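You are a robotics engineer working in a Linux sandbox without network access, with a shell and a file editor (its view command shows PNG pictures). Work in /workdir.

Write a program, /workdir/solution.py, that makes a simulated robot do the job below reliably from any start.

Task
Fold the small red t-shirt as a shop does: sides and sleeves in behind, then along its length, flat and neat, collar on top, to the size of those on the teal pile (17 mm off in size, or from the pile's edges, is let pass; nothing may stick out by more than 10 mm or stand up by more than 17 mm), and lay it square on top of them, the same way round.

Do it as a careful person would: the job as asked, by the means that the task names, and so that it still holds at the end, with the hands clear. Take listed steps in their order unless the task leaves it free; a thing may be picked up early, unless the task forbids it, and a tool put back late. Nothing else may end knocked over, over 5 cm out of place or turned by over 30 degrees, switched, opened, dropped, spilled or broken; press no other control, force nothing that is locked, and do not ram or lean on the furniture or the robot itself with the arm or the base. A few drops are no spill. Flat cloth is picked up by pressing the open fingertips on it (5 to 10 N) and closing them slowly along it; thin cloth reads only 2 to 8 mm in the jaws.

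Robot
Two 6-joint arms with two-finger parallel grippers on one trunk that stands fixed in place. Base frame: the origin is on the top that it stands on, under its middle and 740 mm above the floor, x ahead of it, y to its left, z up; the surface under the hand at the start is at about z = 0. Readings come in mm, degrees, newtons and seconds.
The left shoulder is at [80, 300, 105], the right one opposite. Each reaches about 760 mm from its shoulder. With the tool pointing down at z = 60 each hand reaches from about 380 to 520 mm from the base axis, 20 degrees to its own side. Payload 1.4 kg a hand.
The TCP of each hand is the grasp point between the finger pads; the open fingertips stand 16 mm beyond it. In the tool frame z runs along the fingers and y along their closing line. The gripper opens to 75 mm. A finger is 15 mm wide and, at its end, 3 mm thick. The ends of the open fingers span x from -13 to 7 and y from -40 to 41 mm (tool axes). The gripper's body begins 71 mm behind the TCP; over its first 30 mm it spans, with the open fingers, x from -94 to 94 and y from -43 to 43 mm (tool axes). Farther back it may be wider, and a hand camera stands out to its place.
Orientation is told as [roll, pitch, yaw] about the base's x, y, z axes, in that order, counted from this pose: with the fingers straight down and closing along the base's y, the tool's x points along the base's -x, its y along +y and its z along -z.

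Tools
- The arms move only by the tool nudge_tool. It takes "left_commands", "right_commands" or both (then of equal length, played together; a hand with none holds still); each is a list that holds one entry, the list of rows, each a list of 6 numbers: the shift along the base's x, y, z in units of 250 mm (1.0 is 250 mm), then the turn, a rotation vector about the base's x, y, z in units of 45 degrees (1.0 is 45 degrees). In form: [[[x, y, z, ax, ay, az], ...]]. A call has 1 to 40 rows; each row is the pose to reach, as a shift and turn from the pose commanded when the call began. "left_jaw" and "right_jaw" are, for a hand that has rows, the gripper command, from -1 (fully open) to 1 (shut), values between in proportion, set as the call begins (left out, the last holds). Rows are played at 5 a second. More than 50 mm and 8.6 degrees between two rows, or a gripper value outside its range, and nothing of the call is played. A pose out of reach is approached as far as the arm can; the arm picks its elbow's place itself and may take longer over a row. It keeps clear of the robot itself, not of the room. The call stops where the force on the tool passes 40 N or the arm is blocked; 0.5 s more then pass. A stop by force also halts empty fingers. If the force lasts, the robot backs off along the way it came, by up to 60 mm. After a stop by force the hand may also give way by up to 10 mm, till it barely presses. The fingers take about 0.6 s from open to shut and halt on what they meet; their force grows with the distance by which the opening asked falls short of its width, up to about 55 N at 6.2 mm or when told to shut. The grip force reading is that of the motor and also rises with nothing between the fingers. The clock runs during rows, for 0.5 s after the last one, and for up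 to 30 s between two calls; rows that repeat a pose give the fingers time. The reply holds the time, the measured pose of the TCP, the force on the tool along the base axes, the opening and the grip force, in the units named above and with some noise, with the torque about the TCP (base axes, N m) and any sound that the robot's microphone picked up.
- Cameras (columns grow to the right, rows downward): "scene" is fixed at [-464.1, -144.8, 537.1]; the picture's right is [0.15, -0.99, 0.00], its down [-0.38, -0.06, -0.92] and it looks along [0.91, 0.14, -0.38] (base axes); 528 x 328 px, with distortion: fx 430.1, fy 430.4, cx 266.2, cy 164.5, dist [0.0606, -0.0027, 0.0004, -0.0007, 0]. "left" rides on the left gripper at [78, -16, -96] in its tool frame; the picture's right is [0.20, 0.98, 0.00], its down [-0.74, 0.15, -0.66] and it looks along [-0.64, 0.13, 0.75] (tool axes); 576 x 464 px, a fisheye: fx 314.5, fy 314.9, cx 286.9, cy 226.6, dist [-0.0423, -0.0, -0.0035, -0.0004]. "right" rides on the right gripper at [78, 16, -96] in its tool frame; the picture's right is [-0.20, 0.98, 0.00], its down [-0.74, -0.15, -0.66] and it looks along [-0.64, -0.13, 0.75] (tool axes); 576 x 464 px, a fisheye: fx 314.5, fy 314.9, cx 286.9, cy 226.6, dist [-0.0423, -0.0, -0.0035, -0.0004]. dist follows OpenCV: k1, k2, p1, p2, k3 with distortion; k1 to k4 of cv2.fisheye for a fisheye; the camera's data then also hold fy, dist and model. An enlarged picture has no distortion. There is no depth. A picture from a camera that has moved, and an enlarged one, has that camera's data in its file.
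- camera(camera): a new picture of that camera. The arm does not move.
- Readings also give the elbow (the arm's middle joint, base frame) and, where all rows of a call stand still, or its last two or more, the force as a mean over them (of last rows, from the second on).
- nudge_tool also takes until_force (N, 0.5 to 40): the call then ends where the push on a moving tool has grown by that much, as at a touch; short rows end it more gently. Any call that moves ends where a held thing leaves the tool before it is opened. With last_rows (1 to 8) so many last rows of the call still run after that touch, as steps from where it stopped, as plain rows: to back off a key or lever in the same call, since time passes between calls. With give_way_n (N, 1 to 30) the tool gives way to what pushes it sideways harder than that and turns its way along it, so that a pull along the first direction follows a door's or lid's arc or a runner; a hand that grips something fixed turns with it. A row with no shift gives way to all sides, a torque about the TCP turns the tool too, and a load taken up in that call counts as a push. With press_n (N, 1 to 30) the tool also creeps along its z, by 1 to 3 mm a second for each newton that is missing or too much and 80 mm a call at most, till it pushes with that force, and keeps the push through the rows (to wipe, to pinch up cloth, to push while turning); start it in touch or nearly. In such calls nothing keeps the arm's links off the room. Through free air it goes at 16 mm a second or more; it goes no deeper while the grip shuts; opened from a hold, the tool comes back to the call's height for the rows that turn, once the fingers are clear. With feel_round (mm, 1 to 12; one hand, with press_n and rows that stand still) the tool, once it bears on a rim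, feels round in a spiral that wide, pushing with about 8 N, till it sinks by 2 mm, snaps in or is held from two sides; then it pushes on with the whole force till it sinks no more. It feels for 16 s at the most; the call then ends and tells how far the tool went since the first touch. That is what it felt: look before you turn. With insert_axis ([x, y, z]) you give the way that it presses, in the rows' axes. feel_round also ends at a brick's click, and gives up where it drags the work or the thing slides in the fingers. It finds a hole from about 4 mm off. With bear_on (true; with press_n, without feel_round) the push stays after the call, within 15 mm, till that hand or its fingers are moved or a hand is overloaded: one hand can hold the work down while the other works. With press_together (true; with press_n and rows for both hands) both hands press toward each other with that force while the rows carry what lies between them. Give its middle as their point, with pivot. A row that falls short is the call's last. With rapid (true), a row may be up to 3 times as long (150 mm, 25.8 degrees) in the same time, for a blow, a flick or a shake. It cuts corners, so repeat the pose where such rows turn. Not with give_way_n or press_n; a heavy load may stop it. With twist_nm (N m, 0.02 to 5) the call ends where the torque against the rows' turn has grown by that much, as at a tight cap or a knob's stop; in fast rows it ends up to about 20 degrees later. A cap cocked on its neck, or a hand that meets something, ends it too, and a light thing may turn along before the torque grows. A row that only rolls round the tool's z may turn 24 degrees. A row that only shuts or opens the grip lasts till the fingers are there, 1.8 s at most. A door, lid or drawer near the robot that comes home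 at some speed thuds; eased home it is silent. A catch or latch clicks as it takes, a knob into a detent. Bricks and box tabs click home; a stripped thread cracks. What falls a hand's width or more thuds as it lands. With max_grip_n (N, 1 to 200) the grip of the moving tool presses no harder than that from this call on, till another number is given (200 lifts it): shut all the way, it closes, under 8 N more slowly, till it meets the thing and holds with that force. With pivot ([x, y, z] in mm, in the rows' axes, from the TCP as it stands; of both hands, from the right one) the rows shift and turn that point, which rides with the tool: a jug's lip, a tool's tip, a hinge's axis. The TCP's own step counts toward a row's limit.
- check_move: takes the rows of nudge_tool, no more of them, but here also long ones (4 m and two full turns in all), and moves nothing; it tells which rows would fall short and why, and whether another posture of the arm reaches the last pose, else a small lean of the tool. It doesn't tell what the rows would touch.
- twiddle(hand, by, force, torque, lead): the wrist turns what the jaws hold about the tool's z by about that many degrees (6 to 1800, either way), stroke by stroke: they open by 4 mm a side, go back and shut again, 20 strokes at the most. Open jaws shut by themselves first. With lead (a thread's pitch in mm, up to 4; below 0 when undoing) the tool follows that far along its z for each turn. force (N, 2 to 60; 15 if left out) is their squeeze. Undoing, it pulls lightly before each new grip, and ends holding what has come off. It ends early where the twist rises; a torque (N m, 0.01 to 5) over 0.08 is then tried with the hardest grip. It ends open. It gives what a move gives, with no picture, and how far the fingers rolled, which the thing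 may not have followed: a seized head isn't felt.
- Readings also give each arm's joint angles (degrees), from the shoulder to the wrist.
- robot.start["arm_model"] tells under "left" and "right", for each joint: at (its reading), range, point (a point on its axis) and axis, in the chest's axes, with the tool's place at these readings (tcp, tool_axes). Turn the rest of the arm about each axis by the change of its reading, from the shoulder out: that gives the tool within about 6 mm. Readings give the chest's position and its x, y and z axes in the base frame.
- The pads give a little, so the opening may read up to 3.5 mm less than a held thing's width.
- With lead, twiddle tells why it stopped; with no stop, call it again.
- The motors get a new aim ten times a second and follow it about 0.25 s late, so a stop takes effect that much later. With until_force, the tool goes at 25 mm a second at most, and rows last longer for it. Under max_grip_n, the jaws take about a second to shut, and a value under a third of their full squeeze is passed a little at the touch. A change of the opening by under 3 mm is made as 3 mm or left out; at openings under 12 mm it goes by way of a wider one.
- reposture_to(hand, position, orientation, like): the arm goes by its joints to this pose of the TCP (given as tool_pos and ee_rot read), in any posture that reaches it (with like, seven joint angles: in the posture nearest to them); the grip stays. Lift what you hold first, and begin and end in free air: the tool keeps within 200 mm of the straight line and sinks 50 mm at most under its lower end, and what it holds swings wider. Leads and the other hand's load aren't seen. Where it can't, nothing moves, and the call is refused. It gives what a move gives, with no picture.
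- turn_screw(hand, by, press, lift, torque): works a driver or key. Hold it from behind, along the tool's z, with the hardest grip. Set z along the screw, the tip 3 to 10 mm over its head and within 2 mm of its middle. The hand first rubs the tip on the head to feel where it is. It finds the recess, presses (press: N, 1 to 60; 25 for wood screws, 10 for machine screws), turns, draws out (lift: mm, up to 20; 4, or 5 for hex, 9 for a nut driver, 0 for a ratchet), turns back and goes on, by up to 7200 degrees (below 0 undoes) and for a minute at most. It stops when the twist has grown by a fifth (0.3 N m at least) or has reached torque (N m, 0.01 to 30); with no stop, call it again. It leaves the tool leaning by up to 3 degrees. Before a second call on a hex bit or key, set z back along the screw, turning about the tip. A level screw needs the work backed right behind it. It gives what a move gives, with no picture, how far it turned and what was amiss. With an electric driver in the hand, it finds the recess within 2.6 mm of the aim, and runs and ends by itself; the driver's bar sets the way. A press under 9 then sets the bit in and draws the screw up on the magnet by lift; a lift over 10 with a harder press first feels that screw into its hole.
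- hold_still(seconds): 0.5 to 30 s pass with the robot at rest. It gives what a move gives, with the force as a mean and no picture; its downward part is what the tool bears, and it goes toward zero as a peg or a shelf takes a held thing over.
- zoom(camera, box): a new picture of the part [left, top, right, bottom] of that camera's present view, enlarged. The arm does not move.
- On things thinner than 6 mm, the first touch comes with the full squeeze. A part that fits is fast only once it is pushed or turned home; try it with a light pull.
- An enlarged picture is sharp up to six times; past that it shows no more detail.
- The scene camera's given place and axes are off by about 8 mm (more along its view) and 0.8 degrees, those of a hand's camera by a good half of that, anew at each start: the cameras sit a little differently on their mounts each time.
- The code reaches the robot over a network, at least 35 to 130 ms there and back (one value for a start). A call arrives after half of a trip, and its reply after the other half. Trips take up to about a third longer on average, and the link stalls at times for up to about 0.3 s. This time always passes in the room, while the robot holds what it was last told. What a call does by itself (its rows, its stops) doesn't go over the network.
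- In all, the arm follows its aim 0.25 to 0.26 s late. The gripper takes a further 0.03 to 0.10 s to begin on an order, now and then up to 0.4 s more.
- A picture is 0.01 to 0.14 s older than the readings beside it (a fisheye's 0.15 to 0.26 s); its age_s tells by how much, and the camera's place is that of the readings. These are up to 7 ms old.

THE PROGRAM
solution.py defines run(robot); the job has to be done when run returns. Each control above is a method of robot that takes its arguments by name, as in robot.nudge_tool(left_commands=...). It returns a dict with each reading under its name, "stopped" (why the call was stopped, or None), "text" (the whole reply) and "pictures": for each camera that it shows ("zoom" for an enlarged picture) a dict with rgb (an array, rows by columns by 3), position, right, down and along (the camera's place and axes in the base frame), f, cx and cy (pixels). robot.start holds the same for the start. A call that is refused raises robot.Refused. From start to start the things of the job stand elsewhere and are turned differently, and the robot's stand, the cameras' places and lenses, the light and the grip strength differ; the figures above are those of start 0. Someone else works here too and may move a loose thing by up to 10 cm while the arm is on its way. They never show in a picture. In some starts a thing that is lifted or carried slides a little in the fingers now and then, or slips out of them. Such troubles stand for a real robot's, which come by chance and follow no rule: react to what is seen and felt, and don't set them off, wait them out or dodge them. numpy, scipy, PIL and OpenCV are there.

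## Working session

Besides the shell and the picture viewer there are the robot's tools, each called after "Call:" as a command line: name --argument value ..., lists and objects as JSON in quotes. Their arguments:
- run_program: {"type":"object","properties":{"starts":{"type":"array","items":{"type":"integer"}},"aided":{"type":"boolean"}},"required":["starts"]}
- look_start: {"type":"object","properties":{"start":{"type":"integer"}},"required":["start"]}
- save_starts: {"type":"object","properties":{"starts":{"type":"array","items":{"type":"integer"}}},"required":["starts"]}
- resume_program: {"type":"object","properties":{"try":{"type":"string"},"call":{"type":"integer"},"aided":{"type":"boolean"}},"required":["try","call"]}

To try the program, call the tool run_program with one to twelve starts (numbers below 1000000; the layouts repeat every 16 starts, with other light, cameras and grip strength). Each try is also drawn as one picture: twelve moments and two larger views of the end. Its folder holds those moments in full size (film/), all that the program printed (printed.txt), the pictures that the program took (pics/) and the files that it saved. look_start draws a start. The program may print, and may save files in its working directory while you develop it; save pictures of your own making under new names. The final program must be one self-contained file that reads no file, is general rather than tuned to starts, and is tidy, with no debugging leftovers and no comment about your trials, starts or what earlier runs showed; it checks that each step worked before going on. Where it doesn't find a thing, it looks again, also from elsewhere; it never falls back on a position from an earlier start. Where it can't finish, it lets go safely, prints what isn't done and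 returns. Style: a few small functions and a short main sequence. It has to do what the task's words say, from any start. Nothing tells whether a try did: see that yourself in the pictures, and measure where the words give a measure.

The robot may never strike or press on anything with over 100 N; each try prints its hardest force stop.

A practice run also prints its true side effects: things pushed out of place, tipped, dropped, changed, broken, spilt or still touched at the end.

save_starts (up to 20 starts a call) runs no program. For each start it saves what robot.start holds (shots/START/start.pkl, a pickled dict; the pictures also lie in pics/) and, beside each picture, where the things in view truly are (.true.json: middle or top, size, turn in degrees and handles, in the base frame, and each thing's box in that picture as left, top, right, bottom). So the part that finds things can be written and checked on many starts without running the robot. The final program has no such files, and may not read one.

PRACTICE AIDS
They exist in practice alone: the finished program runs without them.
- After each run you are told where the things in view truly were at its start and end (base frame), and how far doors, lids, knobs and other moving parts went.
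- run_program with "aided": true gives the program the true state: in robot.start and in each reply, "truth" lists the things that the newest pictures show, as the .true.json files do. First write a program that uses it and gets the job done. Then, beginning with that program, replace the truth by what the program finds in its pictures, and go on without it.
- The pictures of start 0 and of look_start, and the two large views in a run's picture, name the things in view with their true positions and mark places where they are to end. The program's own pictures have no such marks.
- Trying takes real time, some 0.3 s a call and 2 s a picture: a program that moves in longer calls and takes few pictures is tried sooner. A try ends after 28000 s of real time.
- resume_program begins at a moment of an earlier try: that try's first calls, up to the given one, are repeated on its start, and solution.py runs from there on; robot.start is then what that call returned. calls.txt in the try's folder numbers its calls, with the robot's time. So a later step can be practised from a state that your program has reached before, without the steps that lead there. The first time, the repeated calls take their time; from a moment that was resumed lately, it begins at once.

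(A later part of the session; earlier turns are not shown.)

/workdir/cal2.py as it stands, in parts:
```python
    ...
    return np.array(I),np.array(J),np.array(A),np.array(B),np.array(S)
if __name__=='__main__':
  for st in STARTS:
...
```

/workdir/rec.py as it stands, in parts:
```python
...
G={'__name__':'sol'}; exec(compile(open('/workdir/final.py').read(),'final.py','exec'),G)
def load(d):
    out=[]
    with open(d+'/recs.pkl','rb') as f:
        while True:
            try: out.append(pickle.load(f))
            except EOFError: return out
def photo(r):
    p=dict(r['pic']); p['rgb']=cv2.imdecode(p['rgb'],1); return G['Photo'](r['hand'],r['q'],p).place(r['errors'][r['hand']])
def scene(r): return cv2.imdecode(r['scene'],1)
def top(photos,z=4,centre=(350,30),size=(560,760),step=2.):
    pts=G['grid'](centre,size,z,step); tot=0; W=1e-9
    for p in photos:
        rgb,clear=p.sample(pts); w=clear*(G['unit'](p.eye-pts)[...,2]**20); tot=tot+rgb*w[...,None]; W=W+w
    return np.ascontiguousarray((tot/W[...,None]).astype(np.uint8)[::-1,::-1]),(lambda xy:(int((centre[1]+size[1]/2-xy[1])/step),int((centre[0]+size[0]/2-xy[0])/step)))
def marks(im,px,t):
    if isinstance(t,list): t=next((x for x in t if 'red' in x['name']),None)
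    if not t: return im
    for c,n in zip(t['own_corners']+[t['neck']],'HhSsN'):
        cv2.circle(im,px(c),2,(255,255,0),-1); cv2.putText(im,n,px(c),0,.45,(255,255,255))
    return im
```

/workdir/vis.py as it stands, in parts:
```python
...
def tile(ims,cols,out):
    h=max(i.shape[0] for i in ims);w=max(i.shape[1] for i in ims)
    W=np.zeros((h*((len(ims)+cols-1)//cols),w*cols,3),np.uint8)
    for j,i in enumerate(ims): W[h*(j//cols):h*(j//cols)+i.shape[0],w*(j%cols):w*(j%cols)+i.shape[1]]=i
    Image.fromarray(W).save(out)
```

Call:
run_program --starts '[0,1,2,3,4,5,6,7,8,12,13,14]' --aided true

```text
start 0: the program ran to its end; ended at 195 s after 103 calls; force stops 0; side effects: none; picture: runs/014_start0/film.png
truly, at the start (base frame, mm): small red t-shirt middle [280.0, -151.0, 43.0], its own corners (two of the hem, then the upper outer ends) [[295.0, -118.0, 8.0], [293.0, -178.0, 7.0], [319.0, -238.0, 7.0], [232.0, -107.0, 7.0]], the middle of its top edge [279.0, -184.0, 59.0], 17% lying open; shallow washing basket middle [285.0, -160.0, 28.0], turned 98.0 degrees; folded teal t-shirt middle [255.0, 566.0, 31.0], turned 121.0 degrees; folded teal t-shirt middle [253.0, 577.0, 10.0], turned 118.0 degrees
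truly, at the end (base frame, mm): small red t-shirt middle [295.0, -10.0, 13.0], its own corners (two of the hem, then the upper outer ends) [[162.0, 188.0, 14.0], [410.0, 1.0, 20.0], [156.0, -158.0, 38.0], [491.0, 87.0, 9.0]], the middle of its top edge [303.0, -25.0, 14.0], 39% lying open; shallow washing basket middle [364.0, -309.0, 28.0], turned 95.0 degrees

start 1: the program ran to its end; ended at 109 s after 68 calls; force stops 1, the hardest at 40 N; side effects: tee basket is still touched; fiesta tee is still touched; picture: runs/014_start1/film.png
truly, at the start (base frame, mm): small red t-shirt middle [274.0, -257.0, 43.0], its own corners (two of the hem, then the upper outer ends) [[289.0, -225.0, 8.0], [288.0, -284.0, 7.0], [314.0, -344.0, 7.0], [226.0, -214.0, 7.0]], the middle of its top edge [274.0, -291.0, 59.0], 16% lying open; folded teal t-shirt middle [290.0, 379.0, 31.0], turned 61.0 degrees; shallow washing basket middle [279.0, -267.0, 28.0], turned 99.0 degrees; folded teal t-shirt middle [297.0, 381.0, 10.0], turned 59.0 degrees
truly, at the end (base frame, mm): small red t-shirt middle [392.0, 8.0, 11.0], its own corners (two of the hem, then the upper outer ends) [[273.0, 216.0, 39.0], [504.0, 91.0, 17.0], [345.0, -176.0, 44.0], [537.0, 101.0, -29.0]], the middle of its top edge [432.0, -120.0, 2.0], 44% lying open; shallow washing basket middle [388.0, -294.0, 28.0], turned 97.0 degrees; folded teal t-shirt middle [290.0, 379.0, 31.0], turned 61.0 degrees; folded teal t-shirt middle [297.0, 381.0, 10.0], turned 59.0 degrees
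EXC Failed('the right arm stopped short of [ 231. -161.   28.]')

start 2: the program ran to its end; ended at 107 s after 61 calls; force stops 0; side effects: fiesta tee is still touched; picture: runs/014_start2/film.png
truly, at the start (base frame, mm): small red t-shirt middle [303.0, -112.0, 43.0], its own corners (two of the hem, then the upper outer ends) [[319.0, -81.0, 8.0], [315.0, -140.0, 7.0], [339.0, -201.0, 7.0], [256.0, -67.0, 7.0]], the middle of its top edge [301.0, -146.0, 59.0], 16% lying open; shallow washing basket middle [307.0, -122.0, 28.0], turned 96.0 degrees; folded teal t-shirt middle [254.0, 532.0, 31.0], turned 107.0 degrees; folded teal t-shirt middle [252.0, 536.0, 10.0], turned 104.0 degrees
truly, at the end (base frame, mm): small red t-shirt middle [496.0, -21.0, 275.0], its own corners (two of the hem, then the upper outer ends) [[503.0, 201.0, 288.0], [543.0, 38.0, 191.0], [496.0, -168.0, 403.0], [479.0, -43.0, 80.0]], the middle of its top edge [474.0, -134.0, 321.0], 19% lying open; shallow washing basket middle [366.0, -297.0, 28.0], turned 92.0 degrees
EXC Failed('the left arm stopped short of [498. 189. 409.]')

start 3: the program ran to its end; ended at 197 s after 103 calls; force stops 0; side effects: none; picture: runs/014_start3/film.png
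truly, at the start (base frame, mm): small red t-shirt middle [306.0, -200.0, 43.0], its own corners (two of the hem, then the upper outer ends) [[335.0, -179.0, 8.0], [305.0, -231.0, 7.0], [299.0, -295.0, 7.0], [285.0, -138.0, 7.0]], the middle of its top edge [290.0, -229.0, 59.0], 17% lying open; shallow washing basket middle [306.0, -211.0, 28.0], turned 70.0 degrees; folded teal t-shirt middle [376.0, 454.0, 31.0], turned 78.0 degrees; folded teal t-shirt middle [379.0, 466.0, 10.0], turned 76.0 degrees
truly, at the end (base frame, mm): small red t-shirt middle [295.0, -7.0, 13.0], its own corners (two of the hem, then the upper outer ends) [[290.0, 172.0, 2.0], [320.0, 92.0, 16.0], [183.0, -141.0, 22.0], [507.0, -14.0, 5.0]], the middle of its top edge [258.0, -101.0, 2.0], 48% lying open; shallow washing basket middle [381.0, -296.0, 28.0], turned 94.0 degrees; folded teal t-shirt middle [376.0, 454.0, 31.0], turned 78.0 degrees; folded teal t-shirt middle [379.0, 466.0, 10.0], turned 76.0 degrees

start 4: the program ran to its end; ended at 196 s after 105 calls; force stops 0; side effects: none; picture: runs/014_start4/film.png
truly, at the start (base frame, mm): small red t-shirt middle [298.0, -172.0, 43.0], its own corners (two of the hem, then the upper outer ends) [[300.0, -136.0, 8.0], [321.0, -192.0, 7.0], [368.0, -238.0, 7.0], [237.0, -150.0, 7.0]], the middle of its top edge [311.0, -203.0, 59.0], 16% lying open; shallow washing basket middle [307.0, -179.0, 28.0], turned 121.0 degrees; folded teal t-shirt middle [213.0, 532.0, 31.0], turned 66.0 degrees; folded teal t-shirt middle [219.0, 534.0, 10.0], turned 63.0 degrees
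truly, at the end (base frame, mm): small red t-shirt middle [328.0, -2.0, 5.0], its own corners (two of the hem, then the upper outer ends) [[422.0, 246.0, 3.0], [163.0, 179.0, 12.0], [199.0, -147.0, 17.0], [585.0, -65.0, 8.0]], the middle of its top edge [352.0, -182.0, 2.0], 88% lying open; shallow washing basket middle [376.0, -297.0, 28.0], turned 94.0 degrees; folded teal t-shirt middle [213.0, 532.0, 31.0], turned 66.0 degrees

start 5: the program ran to its end; ended at 209 s after 103 calls; force stops 0; side effects: none; picture: runs/014_start5/film.png
truly, at the start (base frame, mm): small red t-shirt middle [365.0, -115.0, 42.0], its own corners (two of the hem, then the upper outer ends) [[370.0, -79.0, 8.0], [387.0, -137.0, 7.0], [428.0, -186.0, 7.0], [306.0, -87.0, 7.0]], the middle of its top edge [375.0, -147.0, 59.0], 16% lying open; shallow washing basket middle [373.0, -122.0, 28.0], turned 116.0 degrees; folded teal t-shirt middle [317.0, 529.0, 31.0], turned 87.0 degrees; folded teal t-shirt middle [319.0, 540.0, 10.0], turned 85.0 degrees
truly, at the end (base frame, mm): small red t-shirt middle [280.0, 22.0, 12.0], its own corners (two of the hem, then the upper outer ends) [[398.0, 86.0, 2.0], [492.0, -76.0, 14.0], [168.0, -184.0, 17.0], [184.0, 174.0, 4.0]], the middle of its top edge [304.0, 0.0, 11.0], 51% lying open; shallow washing basket middle [373.0, -289.0, 28.0], turned 93.0 degrees; folded teal t-shirt middle [317.0, 529.0, 31.0], turned 87.0 degrees; folded teal t-shirt middle [319.0, 540.0, 10.0], turned 85.0 degrees

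start 6: the program ran to its end; ended at 174 s after 93 calls; force stops 0; side effects: fiesta tee is still touched; picture: runs/014_start6/film.png
truly, at the start (base frame, mm): small red t-shirt middle [339.0, -100.0, 43.0], its own corners (two of the hem, then the upper outer ends) [[369.0, -81.0, 8.0], [337.0, -131.0, 7.0], [328.0, -195.0, 7.0], [321.0, -38.0, 7.0]], the middle of its top edge [322.0, -129.0, 59.0], 16% lying open; shallow washing basket middle [339.0, -111.0, 28.0], turned 67.0 degrees; folded teal t-shirt middle [366.0, 617.0, 31.0], turned 105.0 degrees; folded teal t-shirt middle [363.0, 619.0, 10.0], turned 103.0 degrees
truly, at the end (base frame, mm): small red t-shirt middle [501.0, -11.0, 249.0], its own corners (two of the hem, then the upper outer ends) [[533.0, -152.0, 265.0], [522.0, -218.0, 244.0], [498.0, -20.0, 1.0], [504.0, 166.0, 395.0]], the middle of its top edge [489.0, 136.0, 192.0], 19% lying open; shallow washing basket middle [363.0, -307.0, 28.0], turned 91.0 degrees
EXC Failed('the right arm stopped short of [ 498. -172.  404.]')

start 7: the program ran to its end; ended at 146 s after 79 calls; force stops 1, the hardest at 40 N; side effects: fiesta tee is still touched; picture: runs/014_start7/film.png
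truly, at the start (base frame, mm): small red t-shirt middle [333.0, -99.0, 43.0], its own corners (two of the hem, then the upper outer ends) [[338.0, -63.0, 8.0], [355.0, -120.0, 7.0], [398.0, -169.0, 7.0], [274.0, -72.0, 7.0]], the middle of its top edge [344.0, -130.0, 59.0], 17% lying open; shallow washing basket middle [341.0, -106.0, 28.0], turned 116.0 degrees; folded teal t-shirt middle [229.0, 484.0, 31.0], turned 73.0 degrees; folded teal t-shirt middle [234.0, 491.0, 10.0], turned 70.0 degrees
truly, at the end (base frame, mm): small red t-shirt middle [495.0, -7.0, 264.0], its own corners (two of the hem, then the upper outer ends) [[492.0, 101.0, 29.0], [508.0, -99.0, 128.0], [519.0, -162.0, 386.0], [499.0, 178.0, 376.0]], the middle of its top edge [556.0, -31.0, 276.0], 21% lying open; shallow washing basket middle [386.0, -298.0, 28.0], turned 94.0 degrees
EXC Failed('the left arm stopped short of [500. 176. 422.]')

start 8: the program ran to its end; ended at 106 s after 61 calls; force stops 0; side effects: fiesta tee is still touched; picture: runs/014_start8/film.png
truly, at the start (base frame, mm): small red t-shirt middle [308.0, -176.0, 43.0], its own corners (two of the hem, then the upper outer ends) [[308.0, -140.0, 8.0], [333.0, -194.0, 7.0], [382.0, -236.0, 7.0], [246.0, -158.0, 7.0]], the middle of its top edge [323.0, -206.0, 59.0], 17% lying open; shallow washing basket middle [317.0, -182.0, 28.0], turned 125.0 degrees; folded teal t-shirt middle [214.0, 612.0, 31.0], turned 108.0 degrees; folded teal t-shirt middle [212.0, 617.0, 10.0], turned 105.0 degrees
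truly, at the end (base frame, mm): small red t-shirt middle [370.0, -191.0, 76.0], its own corners (two of the hem, then the upper outer ends) [[545.0, -60.0, 12.0], [472.0, -235.0, 62.0], [315.0, -247.0, 215.0], [476.0, -170.0, 1.0]], the middle of its top edge [255.0, -200.0, 86.0], 29% lying open; shallow washing basket middle [352.0, -311.0, 28.0], turned 92.0 degrees
EXC Failed('the left arm stopped short of [494. 178. 413.]')

start 12: the program ran to its end; ended at 113 s after 67 calls; force stops 0; side effects: tee basket is still touched; fiesta tee is still touched; picture: runs/014_start12/film.png
truly, at the start (base frame, mm): small red t-shirt middle [346.0, -98.0, 43.0], its own corners (two of the hem, then the upper outer ends) [[362.0, -66.0, 8.0], [359.0, -126.0, 7.0], [382.0, -186.0, 7.0], [299.0, -53.0, 7.0]], the middle of its top edge [344.0, -131.0, 59.0], 16% lying open; shallow washing basket middle [350.0, -107.0, 28.0], turned 97.0 degrees; folded teal t-shirt middle [245.0, 495.0, 31.0], turned 63.0 degrees; folded teal t-shirt middle [252.0, 497.0, 10.0], turned 60.0 degrees
truly, at the end (base frame, mm): small red t-shirt middle [331.0, 14.0, 24.0], its own corners (two of the hem, then the upper outer ends) [[237.0, 210.0, 13.0], [488.0, 53.0, 11.0], [301.0, -161.0, 58.0], [288.0, 158.0, 1.0]], the middle of its top edge [304.0, -62.0, 3.0], 31% lying open; shallow washing basket middle [355.0, -287.0, 28.0], turned 92.0 degrees; folded teal t-shirt middle [245.0, 495.0, 31.0], turned 63.0 degrees; folded teal t-shirt middle [252.0, 497.0, 10.0], turned 60.0 degrees
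EXC Failed('the right arm stopped short of [ 214. -185.   24.]')

start 13: the program ran to its end; ended at 202 s after 105 calls; force stops 0; side effects: none; picture: runs/014_start13/film.png
truly, at the start (base frame, mm): small red t-shirt middle [347.0, -228.0, 43.0], its own corners (two of the hem, then the upper outer ends) [[378.0, -211.0, 8.0], [343.0, -259.0, 7.0], [329.0, -322.0, 7.0], [333.0, -165.0, 7.0]], the middle of its top edge [328.0, -256.0, 59.0], 17% lying open; shallow washing basket middle [346.0, -239.0, 28.0], turned 63.0 degrees; folded teal t-shirt middle [342.0, 481.0, 31.0], turned 84.0 degrees; folded teal t-shirt middle [344.0, 495.0, 10.0], turned 82.0 degrees
truly, at the end (base frame, mm): small red t-shirt middle [321.0, -25.0, 4.0], its own corners (two of the hem, then the upper outer ends) [[442.0, 216.0, 11.0], [142.0, 174.0, 6.0], [167.0, -157.0, 16.0], [552.0, -114.0, -33.0]], the middle of its top edge [328.0, -197.0, 2.0], 88% lying open; shallow washing basket middle [356.0, -314.0, 28.0], turned 90.0 degrees; folded teal t-shirt middle [342.0, 481.0, 31.0], turned 84.0 degrees; folded teal t-shirt middle [344.0, 495.0, 10.0], turned 82.0 degrees

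start 14: the program ran to its end; ended at 87 s after 55 calls; force stops 0; side effects: fiesta tee is still touched; picture: runs/014_start14/film.png
truly, at the start (base frame, mm): small red t-shirt middle [306.0, -117.0, 43.0], its own corners (two of the hem, then the upper outer ends) [[322.0, -85.0, 8.0], [320.0, -144.0, 7.0], [344.0, -204.0, 7.0], [258.0, -73.0, 7.0]], the middle of its top edge [305.0, -150.0, 59.0], 17% lying open; shallow washing basket middle [311.0, -126.0, 28.0], turned 98.0 degrees; folded teal t-shirt middle [344.0, 495.0, 31.0], turned 65.0 degrees; folded teal t-shirt middle [351.0, 497.0, 10.0], turned 62.0 degrees
truly, at the end (base frame, mm): small red t-shirt middle [444.0, -200.0, 71.0], its own corners (two of the hem, then the upper outer ends) [[629.0, -149.0, -67.0], [562.0, -250.0, 2.0], [321.0, -232.0, 192.0], [543.0, -134.0, 4.0]], the middle of its top edge [339.0, -236.0, 78.0], 31% lying open; shallow washing basket middle [389.0, -296.0, 28.0], turned 94.0 degrees; folded teal t-shirt middle [344.0, 495.0, 31.0], turned 65.0 degrees; folded teal t-shirt middle [351.0, 497.0, 10.0], turned 62.0 degrees
EXC ValueError('attempt to get argmax of an empty sequence')
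```

```bash
cd /workdir; cat > story.py <<'E'
"""story.py RUN start [start...]: one row of pictures per start"""
from rec import *
def story(d,scenes=True,sz=250):
    R=load(d); ims=[]; i=0
    while i<len(R):
        r=R[i]; i+=1
        if 'scene' in r and scenes:
            im=scene(r); im=cv2.resize(im[:,100:428],(sz,sz)); cv2.putText(im,str(r['n']),(2,12),0,.45,(255,255,0)); ims.append(im)
        elif 'pic' in r and 'calib' not in r['where'] and 'basket' not in r['where']:
            g=[r]
            while i<len(R) and 'pic' in R[i] and R[i]['n']==g[-1]['n']+1: g.append(R[i]); i+=1
            c,size=((385,-312),(320,320)) if r['where'].endswith('spread/look_at') else ((360,0),(640,640))
            im,px=top([photo(x) for x in g],z=5,centre=c,size=size,step=size[0]/sz); marks(im,px,r['truth'] or g[-1]['truth'])
            if i<len(R) and 'grips' in R[i]:
                for h,(spot,yaw) in R[i]['grips'].items():
                    cv2.line(im,px(spot-23*G['along'](yaw+90)),px(spot+23*G['along'](yaw+90)),(0,255,0) if h=='left' else (0,200,255),2)
            cv2.putText(im,f"{d.split('start')[1]}:{r['n']}",(2,12),0,.45,(255,255,0)); ims.append(im)
    return ims
if __name__=='__main__':
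    if len(sys.argv)==3: vis.tile(story(f'runs/{sys.argv[1]}_start{sys.argv[2]}'),7,'v/a.png')
    else:
        S=[story(f'runs/{sys.argv[1]}_start{s}',False,270) for s in sys.argv[2:]]; n=max(map(len,S))
        vis.tile([x for s in S for x in s+[np.zeros((9,9,3),np.uint8)]*(n-len(s))],n,'v/a.png')
E
python3 story.py 014 0 3 4 5 13 6; sed -n 11,200p runs/014_start4/log.txt | cut -c1-190 | sed 's/spread\///; s/pinch_tips\/pinch\///'
```

```text
#31 t=41 real 6/99 shift_basket/look_at n=9 | r 354,-316,367 40,24,-99 F-1,-1,-2 w75.1 g0 
   truth 300,-136,8 321,-192,7 368,-238,7 237,-150,7 neck 311,-203,59 open 0.16 top 129.0
#33 t=47 real 6/110 shift_basket n=21 | r 365,-274,143 1,-1,30 F0,-1,1 w44.0 g0 
#34 t=48 real 6/116 shift_basket/carry n=5 | r 364,-275,43 1,-1,30 F1,0,2 w44.0 g0 
#35 t=50 real 11/127 shift_basket/stay n=1 | r 359,-268,44 4,-1,30 F2,-1,4 w7.0 g52 
#36 t=52 real 24/151 shift_basket/carry n=8 | r 384,-408,42 5,0,1 F-7,4,1 w6.3 g51 
#37 t=53 real 20/172 shift_basket/stay n=1 | r 389,-423,41 0,-1,-1 F-1,2,1 w44.4 g1 
#38 t=54 real 28/200 shift_basket/carry n=5 | r 387,-433,186 -4,-12,-3 F0,0,0 w44.4 g0 
#39 t=59 real 10/210 look_at n=21 | r 282,-498,367 39,23,-137 F1,0,0 w75.1 g0 
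   truth 388,-255,8 382,-314,7 403,-375,7 325,-239,7 neck 366,-323,55 open 0.17 top 127.0
#41 t=66 real 16/231 pinch/pinch n=31 | r 399,-374,67 0,-2,75 F4,0,1 w45.9 g0 
#42 t=67 real 24/255 pinch/pinch/carry n=2 | r 398,-373,35 0,-1,76 F0,0,1 w45.9 g0 
#43 t=69 real 42/297 pinch/pinch/stay n=6 | r 398,-373,22 0,-1,76 F0,1,5 w45.9 g0 
#44 t=71 real 57/354 pinch/pinch/stay n=1 | r 403,-376,21 -2,0,76 F2,-1,8 w5.9 g50 
#45 t=78 real 163/517 trail/carry n=31 | r 368,193,486 147,-76,-86 F-3,-5,-7 w5.2 g47 
   truth 428,246,124 319,231,262 375,202,491 349,257,220 neck 353,207,471 open 0.1 top 547.0
#47 t=81 real 38/558 trail n=7 | r 362,193,522 150,-75,-89 F-2,-2,-2 w5.2 g47 
   TEXT ['right hand out of reach, approached as far as the arm can: row 4 (row 4: the arm is stretched; short by 3.0 mm and 0.0 degrees)']
   truth 423,186,155 308,211,296 369,204,525 338,228,249 neck 347,206,503 open 0.08 top 580.0
#49 t=83 real 22/583 trail/carry n=6 | r 331,3,426 12,-65,36 F-1,-1,-5 w5.2 g46 
   truth 370,-3,40 264,15,190 336,13,422 292,31,142 neck 317,24,397 open 0.08 top 478.0
#51 t=85 real 26/612 trail/carry n=6 | r 298,-142,339 5,-40,27 F-1,-1,-5 w5.2 g47 
   truth 361,-48,2 250,-84,87 302,-137,329 292,-76,36 neck 299,-108,290 open 0.09 top 376.0
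#53 t=86 real 37/652 trail/carry n=5 | r 271,-281,243 2,-22,3 F2,2,3 w4.8 g46 
   truth 362,-48,2 236,-179,3 274,-280,230 300,-88,11 neck 299,-240,190 open 0.19 top 268.0
#55 t=89 real 118/775 trail/look_at n=10 | l 351,271,363 -39,24,90 F-1,0,-1 w75.1 g0 
   truth 362,-48,2 236,-179,3 274,-280,230 300,-88,11 neck 299,-240,190 open 0.19 top 268.0
   truth 362,-48,2 236,-179,3 274,-280,230 300,-88,11 neck 299,-240,190 open 0.19 top 268.0
#58 t=96 real 233/1020 trail/pinch n=29 | l 362,-53,67 5,-2,-115 F-5,5,-2 w45.9 g0 
#59 t=97 real 32/1053 trail/pinch/carry n=2 | l 363,-57,33 2,-1,-115 F-4,4,-1 w45.9 g0 
#60 t=99 real 53/1105 trail/pinch/stay n=6 | l 362,-57,18 2,-1,-115 F2,-4,5 w45.9 g0 
#61 t=101 real 42/1147 trail/pinch/stay n=1 | l 369,-60,19 4,-1,-115 F1,-1,6 w4.4 g51 
#62 t=107 real 86/1233 lay_out/carry n=26 | l 492,194,384 54,-13,-96 F4,-3,6 w4.1 g51 | r 499,-170,402 -58,-17,97 F-3,0,-5 w4.4 g44 
   truth 503,196,376 482,37,201 509,-169,398 456,149,363 neck 432,-28,406 open 0.25 top 456.0
#64 t=108 real 26/1264 lay_out/carry n=5 | l 492,194,379 53,-13,-96 F3,-1,4 w4.1 g51 | r 500,-168,399 -58,-17,98 F2,0,1 w4.4 g45 stopped in row 1 (right hand): the force on the tool c
   TEXT ["stopped in row 1 (right hand): the force on the tool changed by as much as was asked; the commanded pose now lies on the row's line, as far along as the tool got"]
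   truth 503,198,370 482,36,196 509,-169,396 456,151,357 neck 438,-26,398 open 0.25 top 450.0
#66 t=112 real 57/1325 lay_out/carry n=12 | l 641,188,209 46,-9,-93 F6,-2,2 w3.7 g51 | r 640,-168,209 -44,-11,92 F-6,-1,-2 w4.4 g44 
   truth 653,190,202 631,46,11 651,-170,203 603,143,189 neck 588,-27,203 open 0.22 top 281.0
#68 t=116 real 53/1381 lay_out/carry n=16 | l 226,188,26 2,-1,-89 F3,-1,2 w3.7 g51 | r 227,-171,22 1,-1,87 F2,1,1 w4.1 g42 
#69 t=117 real 13/1394 lay_out/let_go/stay n=1 | l 223,189,26 1,-1,-89 F0,-1,1 w50.0 g0 | r 224,-173,21 2,-1,87 F0,0,0 w49.6 g0 
#70 t=118 real 10/1404 lay_out/let_go/carry n=3 | l 242,190,110 1,-1,-89 F-2,0,-2 w50.0 g0 | r 227,-172,108 1,0,87 F-2,-1,-2 w49.6 g0 
#71 t=124 real 8/1412 overview/look_at n=27 | l 353,273,365 -40,24,90 F0,1,-1 w75.1 g0 | r 358,-270,366 39,23,-90 F1,1,0 w74.7 g0 
   truth 219,203,5 430,48,3 246,-176,6 221,134,1 neck 187,-41,3 open 0.42 top 74.0
   truth 219,203,5 430,48,3 246,-176,6 221,134,1 neck 187,-41,3 open 0.42 top 74.0
#74 t=130 real 6/1424 pinch n=24 | l 405,54,70 -2,-2,0 F2,-2,2 w45.9 g0 | r 226,-175,69 1,-1,65 F1,0,2 w45.5 g0 
#75 t=131 real 4/1427 pinch/carry n=2 | l 409,53,29 -1,-2,-1 F1,-1,1 w45.9 g0 | r 226,-176,32 1,0,64 F0,2,2 w45.5 g0 
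#76 t=133 real 15/1443 pinch/stay n=6 | l 409,52,16 -1,-2,-1 F2,-1,5 w45.9 g0 | r 225,-177,22 1,0,64 F-1,1,2 w45.5 g0 
#77 t=139 real 69/1512 pinch/stay n=1 | l 409,50,15 -2,-2,-1 F1,-1,8 w3.0 g50 | r 229,-177,18 0,0,64 F0,0,8 w5.5 g11 
#78 t=144 real 53/1565 lay_out/carry n=23 | l 499,179,387 -54,11,80 F4,-1,6 w2.6 g51 | r 496,-155,395 -57,-16,100 F-1,1,-3 w5.2 g9 
   truth 528,196,116 509,182,379 513,-143,389 486,-104,42 neck 473,-139,296 open 0.16 top 428.0
#80 t=146 real 11/1578 lay_out/carry n=5 | l 497,176,383 -52,12,80 F2,-1,1 w2.6 g50 | r 496,-153,393 -57,-16,100 F-3,-2,-5 w5.2 g8 stopped in row 1 (left hand): the force on the tool 
   TEXT ["stopped in row 1 (left hand): the force on the tool changed by as much as was asked; the commanded pose now lies on the row's line, as far along as the tool got"]
   truth 524,193,113 507,180,375 513,-143,388 473,-104,40 neck 477,-138,295 open 0.16 top 426.0
#82 t=149 real 21/1602 lay_out/carry n=10 | l 643,173,205 -43,7,85 F6,-1,2 w2.6 g51 | r 639,-151,201 -45,-11,94 F-8,-2,-4 w5.2 g8 
   truth 673,201,-61 653,177,199 657,-143,192 613,-93,-155 neck 613,-132,100 open 0.19 top 228.0
#84 t=153 real 39/1644 lay_out/carry n=19 | l 173,169,25 -2,1,59 F2,0,4 w2.6 g51 | r 175,-150,27 1,-2,89 F2,4,1 w5.2 g7 
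#85 t=154 real 7/1651 lay_out/let_go/stay n=1 | l 170,171,25 -2,0,58 F1,0,2 w50.0 g0 | r 172,-155,26 1,-1,89 F0,0,0 w50.0 g0 
#86 t=156 real 8/1659 lay_out/let_go/carry n=4 | l 228,173,113 -1,0,70 F-2,2,-4 w50.0 g0 | r 218,-156,115 1,0,89 F-1,1,-1 w50.0 g0 
#87 t=162 real 7/1666 overview/look_at n=27 | l 355,276,366 -40,24,90 F-1,-1,-1 w75.1 g0 | r 354,-269,367 40,24,-89 F0,1,-1 w74.7 g0 
   truth 421,221,2 195,177,9 200,-146,8 524,-105,9 neck 261,-128,2 open 0.71 top 38.0
   truth 421,221,2 195,177,9 200,-146,8 524,-105,9 neck 261,-128,2 open 0.71 top 38.0
#90 t=169 real 6/1679 pinch n=26 | l 177,172,66 -1,7,-53 F1,0,1 w45.9 g0 | r 174,-147,68 1,0,72 F2,1,2 w45.9 g0 
#91 t=170 real 5/1684 pinch/carry n=2 | l 177,171,30 -1,7,-53 F0,0,0 w45.9 g0 | r 173,-146,30 1,-1,72 F0,-3,1 w45.9 g0 
#92 t=172 real 13/1697 pinch/stay n=6 | l 176,171,20 -1,7,-53 F1,-1,6 w45.9 g0 | r 173,-146,20 1,-1,72 F0,0,7 w45.9 g0 
#93 t=174 real 21/1718 pinch/stay n=1 | l 172,170,20 -2,7,-53 F0,-2,8 w3.7 g51 | r 173,-147,19 1,-1,72 F0,0,8 w4.4 g51 
#94 t=179 real 32/1751 lay_out/carry n=19 | l 500,180,398 58,-14,-98 F3,-3,5 w3.3 g51 | r 497,-155,394 -57,-17,99 F-3,-2,-5 w4.4 g51 
   truth 479,198,158 499,172,402 516,-144,391 540,-76,3 neck 473,-177,233 open 0.17 top 430.0
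#96 t=180 real 7/1760 lay_out/carry n=5 | l 500,179,395 58,-14,-99 F0,1,1 w3.3 g51 | r 496,-155,395 -57,-17,99 F0,-1,1 w4.4 g50 stopped in row 1 (left hand): the force on the tool cha
   TEXT ["stopped in row 1 (left hand): the force on the tool changed by as much as was asked; the commanded pose now lies on the row's line, as far along as the tool got"]
   truth 473,199,157 499,171,399 514,-145,392 530,-79,2 neck 467,-178,234 open 0.16 top 428.0
#98 t=183 real 18/1781 lay_out/carry n=11 | l 640,176,203 44,-9,-94 F-6,2,-4 w3.3 g51 | r 638,-155,207 -46,-11,93 F7,3,3 w4.1 g51 
   truth 597,187,-43 642,167,210 658,-147,200 667,-86,-197 neck 612,-177,40 open 0.15 top 233.0
#100 t=188 real 53/1836 lay_out/carry n=19 | l 174,174,28 1,-1,-90 F2,-2,1 w3.3 g51 | r 180,-151,23 0,-1,88 F2,1,3 w4.1 g52 
#101 t=189 real 9/1845 lay_out/let_go/stay n=1 | l 171,175,27 1,-1,-90 F0,1,0 w50.3 g0 | r 177,-153,22 1,-1,88 F0,0,0 w50.0 g0 
#102 t=190 real 9/1854 lay_out/let_go/carry n=4 | l 233,176,116 1,-1,-90 F-2,1,-2 w50.3 g0 | r 213,-156,111 1,-1,88 F-3,-3,-3 w50.0 g0 
#103 t=196 real 7/1861 overview/look_at n=27 | l 354,276,363 -40,24,89 F-2,-2,-6 w75.1 g0 | r 355,-271,364 40,24,-90 F0,2,-1 w75.1 g0 
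   truth 422,246,3 163,179,12 199,-147,17 585,-65,8 neck 352,-182,2 open 0.88 top 31.0
   truth 422,246,3 163,179,12 199,-147,17 585,-65,8 neck 352,-182,2 open 0.88 top 31.0
```

View /workdir/v/a.png

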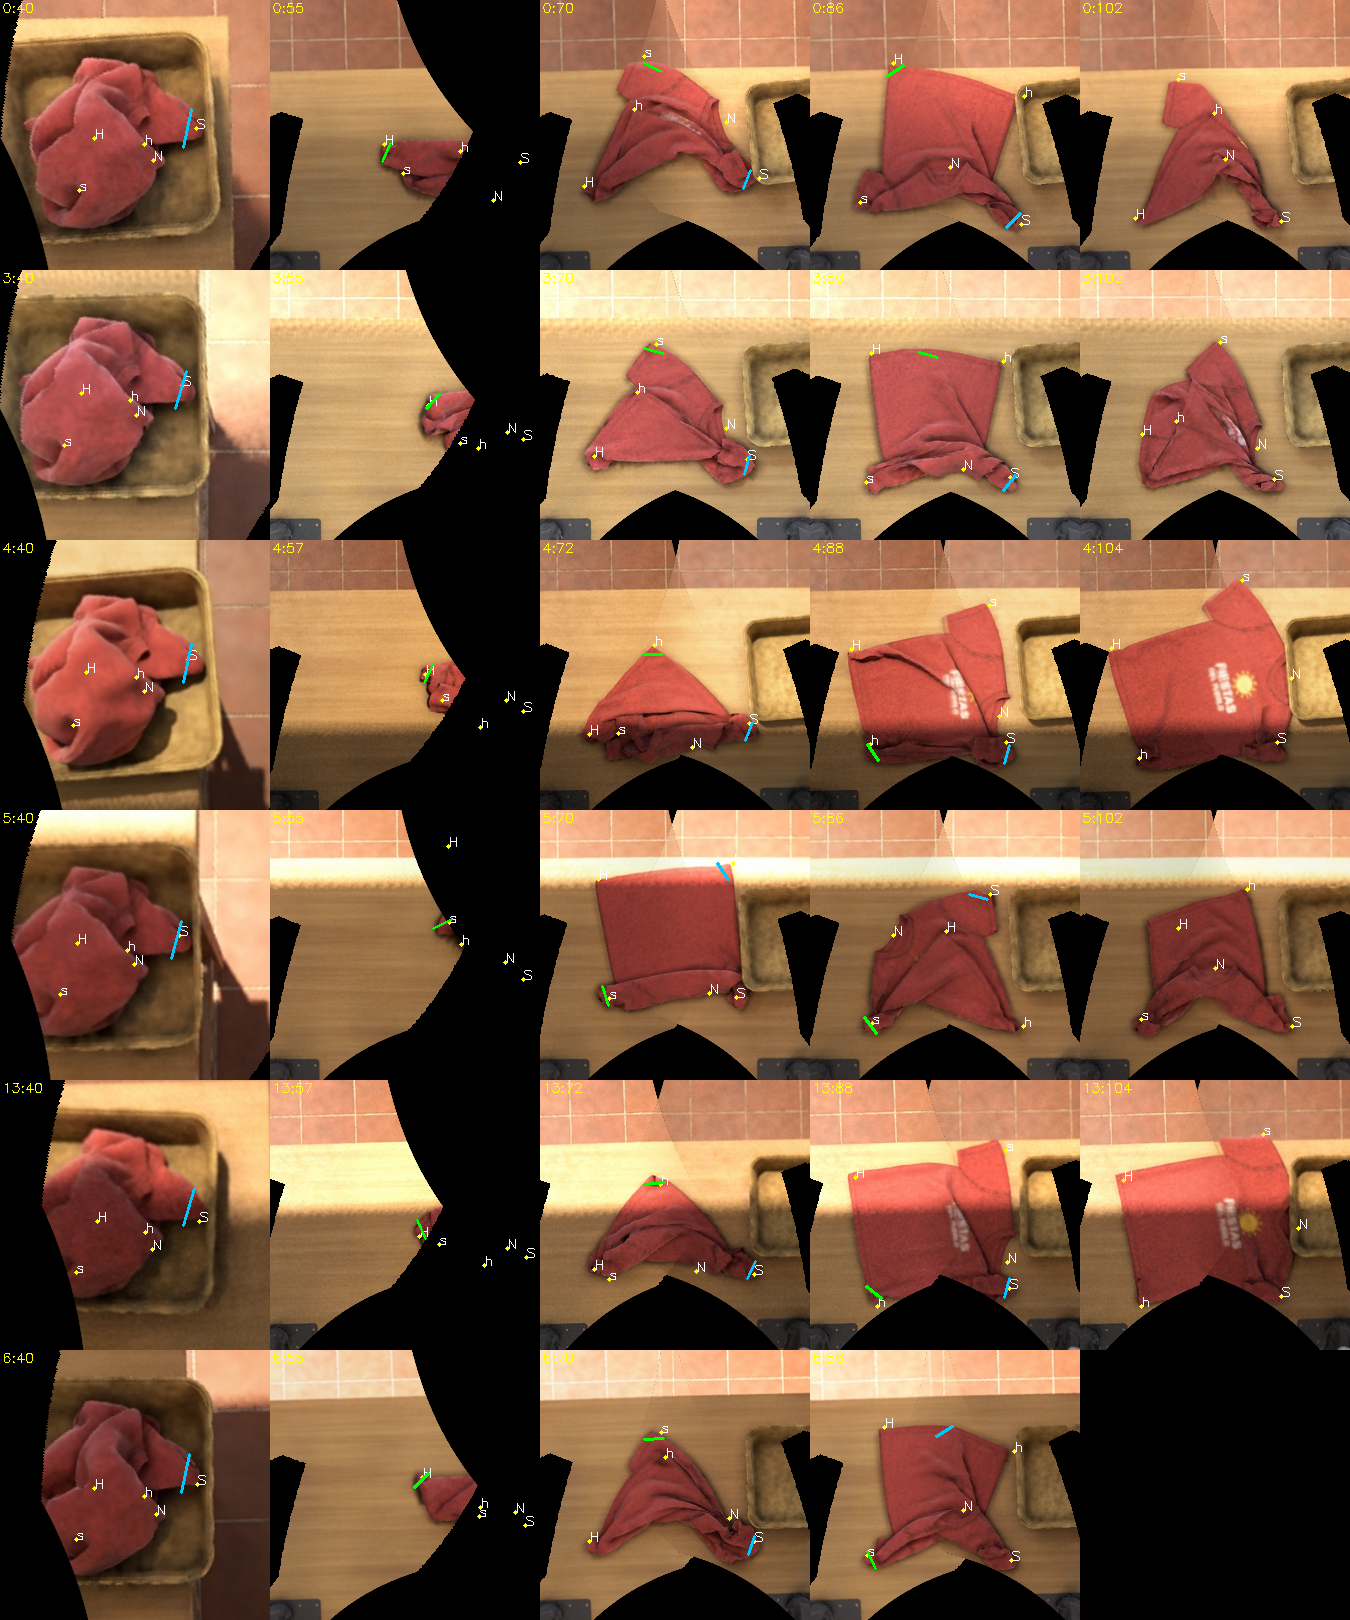

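```bash
cd /workdir; for s in 1 2 6 7 8 12; do echo "== $s"; grep -B3 -m1 Traceback runs/014_start$s/log.txt | cut -c1-330 | sed 's/spread\///'; done; grep -h " g[0-9] \| g1[0-9] \| g2[0-9] " runs/014_start*/log.txt | grep "pinch/stay n=1" | cut -c1-200
python3 - <<'E'
from rec import *
ims=[]
for s in (4,13):
    R=[r for r in load(f'runs/014_start{s}') if 'pic' in r][-2:]
    im,px=top([photo(r) for r in R],z=3,centre=(360,20),size=(560,560),step=.7); marks(im,px,R[0]['truth'])
    for x in range(100,650,50):
        for y in range(-250,300,50): cv2.circle(im,px((x,y)),1,(0,255,255),-1)
    ims.append(im)
vis.tile(ims,2,'v/b.png')
E
python3 story.py 014 4
```

```text
== 1
   truth 653,220,201 656,95,-51 649,-192,144 623,93,-106 neck 651,-110,39 open 0.24 top 214.0
#68 t=109 real 54/776 lay_out/carry n=17 | l 270,191,50 -1,-3,-91 F-1,0,0 w3.4 g53 | r 280,-167,56 7,0,-72 F-1,0,0 w1.7 g53 stopped in row 17 (right hand): the force on the tool passed its limit at 40 N (the readings are from after the stop); the commanded pose is now the measured one
   TEXT ['stopped in row 17 (right hand): the force on the tool passed its limit at 40 N (the readings are from after the stop); the commanded pose is now the measured one']
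Traceback (most recent call last):
== 2
#59 t=103 real 43/803 trail/pinch_tips/pinch/pinch/stay n=1 | l 513,-98,17 -3,-31,-36 F-6,5,6 w1.2 g60 
#60 t=107 real 51/854 lay_out/carry n=19 | l 488,205,367 -48,-37,44 F5,-2,4 w1.2 g60 | r 499,-174,403 -55,-14,98 F1,1,2 w5.0 g38 
   truth 504,201,288 545,38,191 496,-168,403 482,-43,80 neck 475,-134,321 open 0.18 top 429.0
Traceback (most recent call last):
== 6
#91 t=168 real 36/1403 pinch_tips/pinch/pinch/stay n=1 | l 182,175,18 2,1,-68 F-1,-2,7 w4.1 g53 | r 496,11,14 1,-18,27 F-4,-3,7 w3.0 g54 
#92 t=174 real 57/1460 lay_out/carry n=24 | l 499,180,395 60,-15,-97 F5,-3,6 w3.7 g54 | r 498,-162,377 54,-14,-63 F4,0,4 w3.0 g54 
   truth 534,-152,266 523,-216,244 495,-20,1 504,166,395 neck 490,136,192 open 0.19 top 412.0
Traceback (most recent call last):
== 7
#77 t=140 real 45/1063 pinch_tips/pinch/pinch/stay n=1 | l 543,56,13 -5,-23,-22 F-4,3,7 w3.0 g60 | r 270,-171,19 -2,-2,85 F0,1,8 w4.6 g60 
#78 t=146 real 93/1156 lay_out/carry n=24 | l 494,181,372 -57,-10,62 F2,0,3 w3.0 g60 | r 492,-159,389 -56,-14,101 F0,0,-1 w4.3 g60 
   truth 489,101,29 512,-97,129 519,-162,386 499,178,376 neck 555,-31,276 open 0.21 top 408.0
Traceback (most recent call last):
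== 8
#60 t=106 real 27/797 lay_out/carry n=27 | l 457,13,55 -6,-11,-15 F0,0,0 w0.0 g40 | r 303,-245,247 11,-17,-26 F0,-1,0 w3.4 g52 stopped in row 7 (left hand): the held thing left the tool; the commanded pose is now the measured one
   TEXT ['stopped in row 7 (left hand): the held thing left the tool; the commanded pose is now the measured one']
   truth 545,-60,12 472,-235,62 315,-247,215 476,-170,1 neck 255,-200,86 open 0.29 top 251.0
Traceback (most recent call last):
== 12
   truth 663,182,190 637,-5,-31 644,-179,204 583,114,112 neck 602,-92,125 open 0.23 top 233.0
#66 t=113 real 53/995 lay_out/carry n=17 | l 222,196,30 4,-3,-97 F3,-1,1 w2.9 g60 | r 295,-167,67 -16,-1,90 F10,-3,22 w4.1 g59 
   truth 237,210,13 488,53,11 301,-161,58 288,158,1 neck 304,-62,3 open 0.31 top 88.0
Traceback (most recent call last):
#44 t=71 real 107/366 spread/pinch/pinch/stay n=1 | r 395,-371,35 0,-2,-101 F0,1,8 w3.7 g17 
#75 t=136 real 58/1030 spread/pinch_tips/pinch/pinch/stay n=1 | l 554,34,-48 0,-23,-28 F-5,3,1 w2.6 g7 | r 254,-171,17 -2,2,69 F-1,0,9 w5.2 g16 
#44 t=73 real 117/418 spread/pinch/pinch/stay n=1 | r 399,-369,22 0,-1,73 F1,-1,7 w6.5 g24 
#44 t=74 real 128/428 spread/pinch/pinch/stay n=1 | r 401,-379,22 3,0,74 F0,0,7 w6.6 g28 
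#77 t=142 real 67/1166 spread/pinch_tips/pinch/pinch/stay n=1 | l 435,46,15 -2,2,7 F2,0,8 w3.4 g6 | r 231,-185,18 2,4,67 F0,1,8 w4.2 g52 
#93 t=180 real 51/1429 spread/pinch_tips/pinch/pinch/stay n=1 | l 174,167,19 -2,7,-38 F0,-1,8 w3.7 g41 | r 184,-148,19 3,4,77 F-1,1,8 w6.2 g11 
#44 t=72 real 129/412 spread/pinch/pinch/stay n=1 | r 411,-369,19 -4,3,76 F0,0,7 w6.7 g27 
#59 t=104 real 61/874 spread/trail/pinch_tips/pinch/pinch/stay n=1 | l 370,-68,20 3,0,-138 F0,-1,8 w6.7 g28 
#75 t=142 real 49/1201 spread/pinch_tips/pinch/pinch/stay n=1 | l 494,43,14 -4,-14,-18 F-1,1,8 w3.3 g48 | r 220,-171,19 -3,1,76 F0,0,8 w6.3 g11 
#77 t=139 real 69/1512 spread/pinch_tips/pinch/pinch/stay n=1 | l 409,50,15 -2,-2,-1 F1,-1,8 w3.0 g50 | r 229,-177,18 0,0,64 F0,0,8 w5.5 g11 
#44 t=74 real 157/461 spread/pinch/pinch/stay n=1 | r 398,-364,20 -3,0,78 F0,1,7 w6.9 g17 
#75 t=150 real 53/1249 spread/pinch_tips/pinch/pinch/stay n=1 | l 238,163,19 1,-1,-73 F0,0,9 w6.9 g14 | r 535,-112,12 -2,0,130 F3,3,9 w2.9 g50 
#91 t=186 real 47/1509 spread/pinch_tips/pinch/pinch/stay n=1 | l 167,180,19 0,10,-54 F1,-1,9 w4.8 g50 | r 473,-80,13 3,-2,-14 F2,0,8 w4.2 g8 
#75 t=133 real 78/1134 spread/pinch_tips/pinch/pinch/stay n=1 | l 471,51,15 -2,-8,2 F2,-1,9 w3.7 g9 | r 217,-185,18 -1,3,69 F-2,0,9 w4.4 g50 
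#61 t=103 real 54/796 spread/trail/pinch_tips/pinch/pinch/stay n=1 | l 285,55,17 2,-4,-119 F0,-1,8 w3.8 g12 
```

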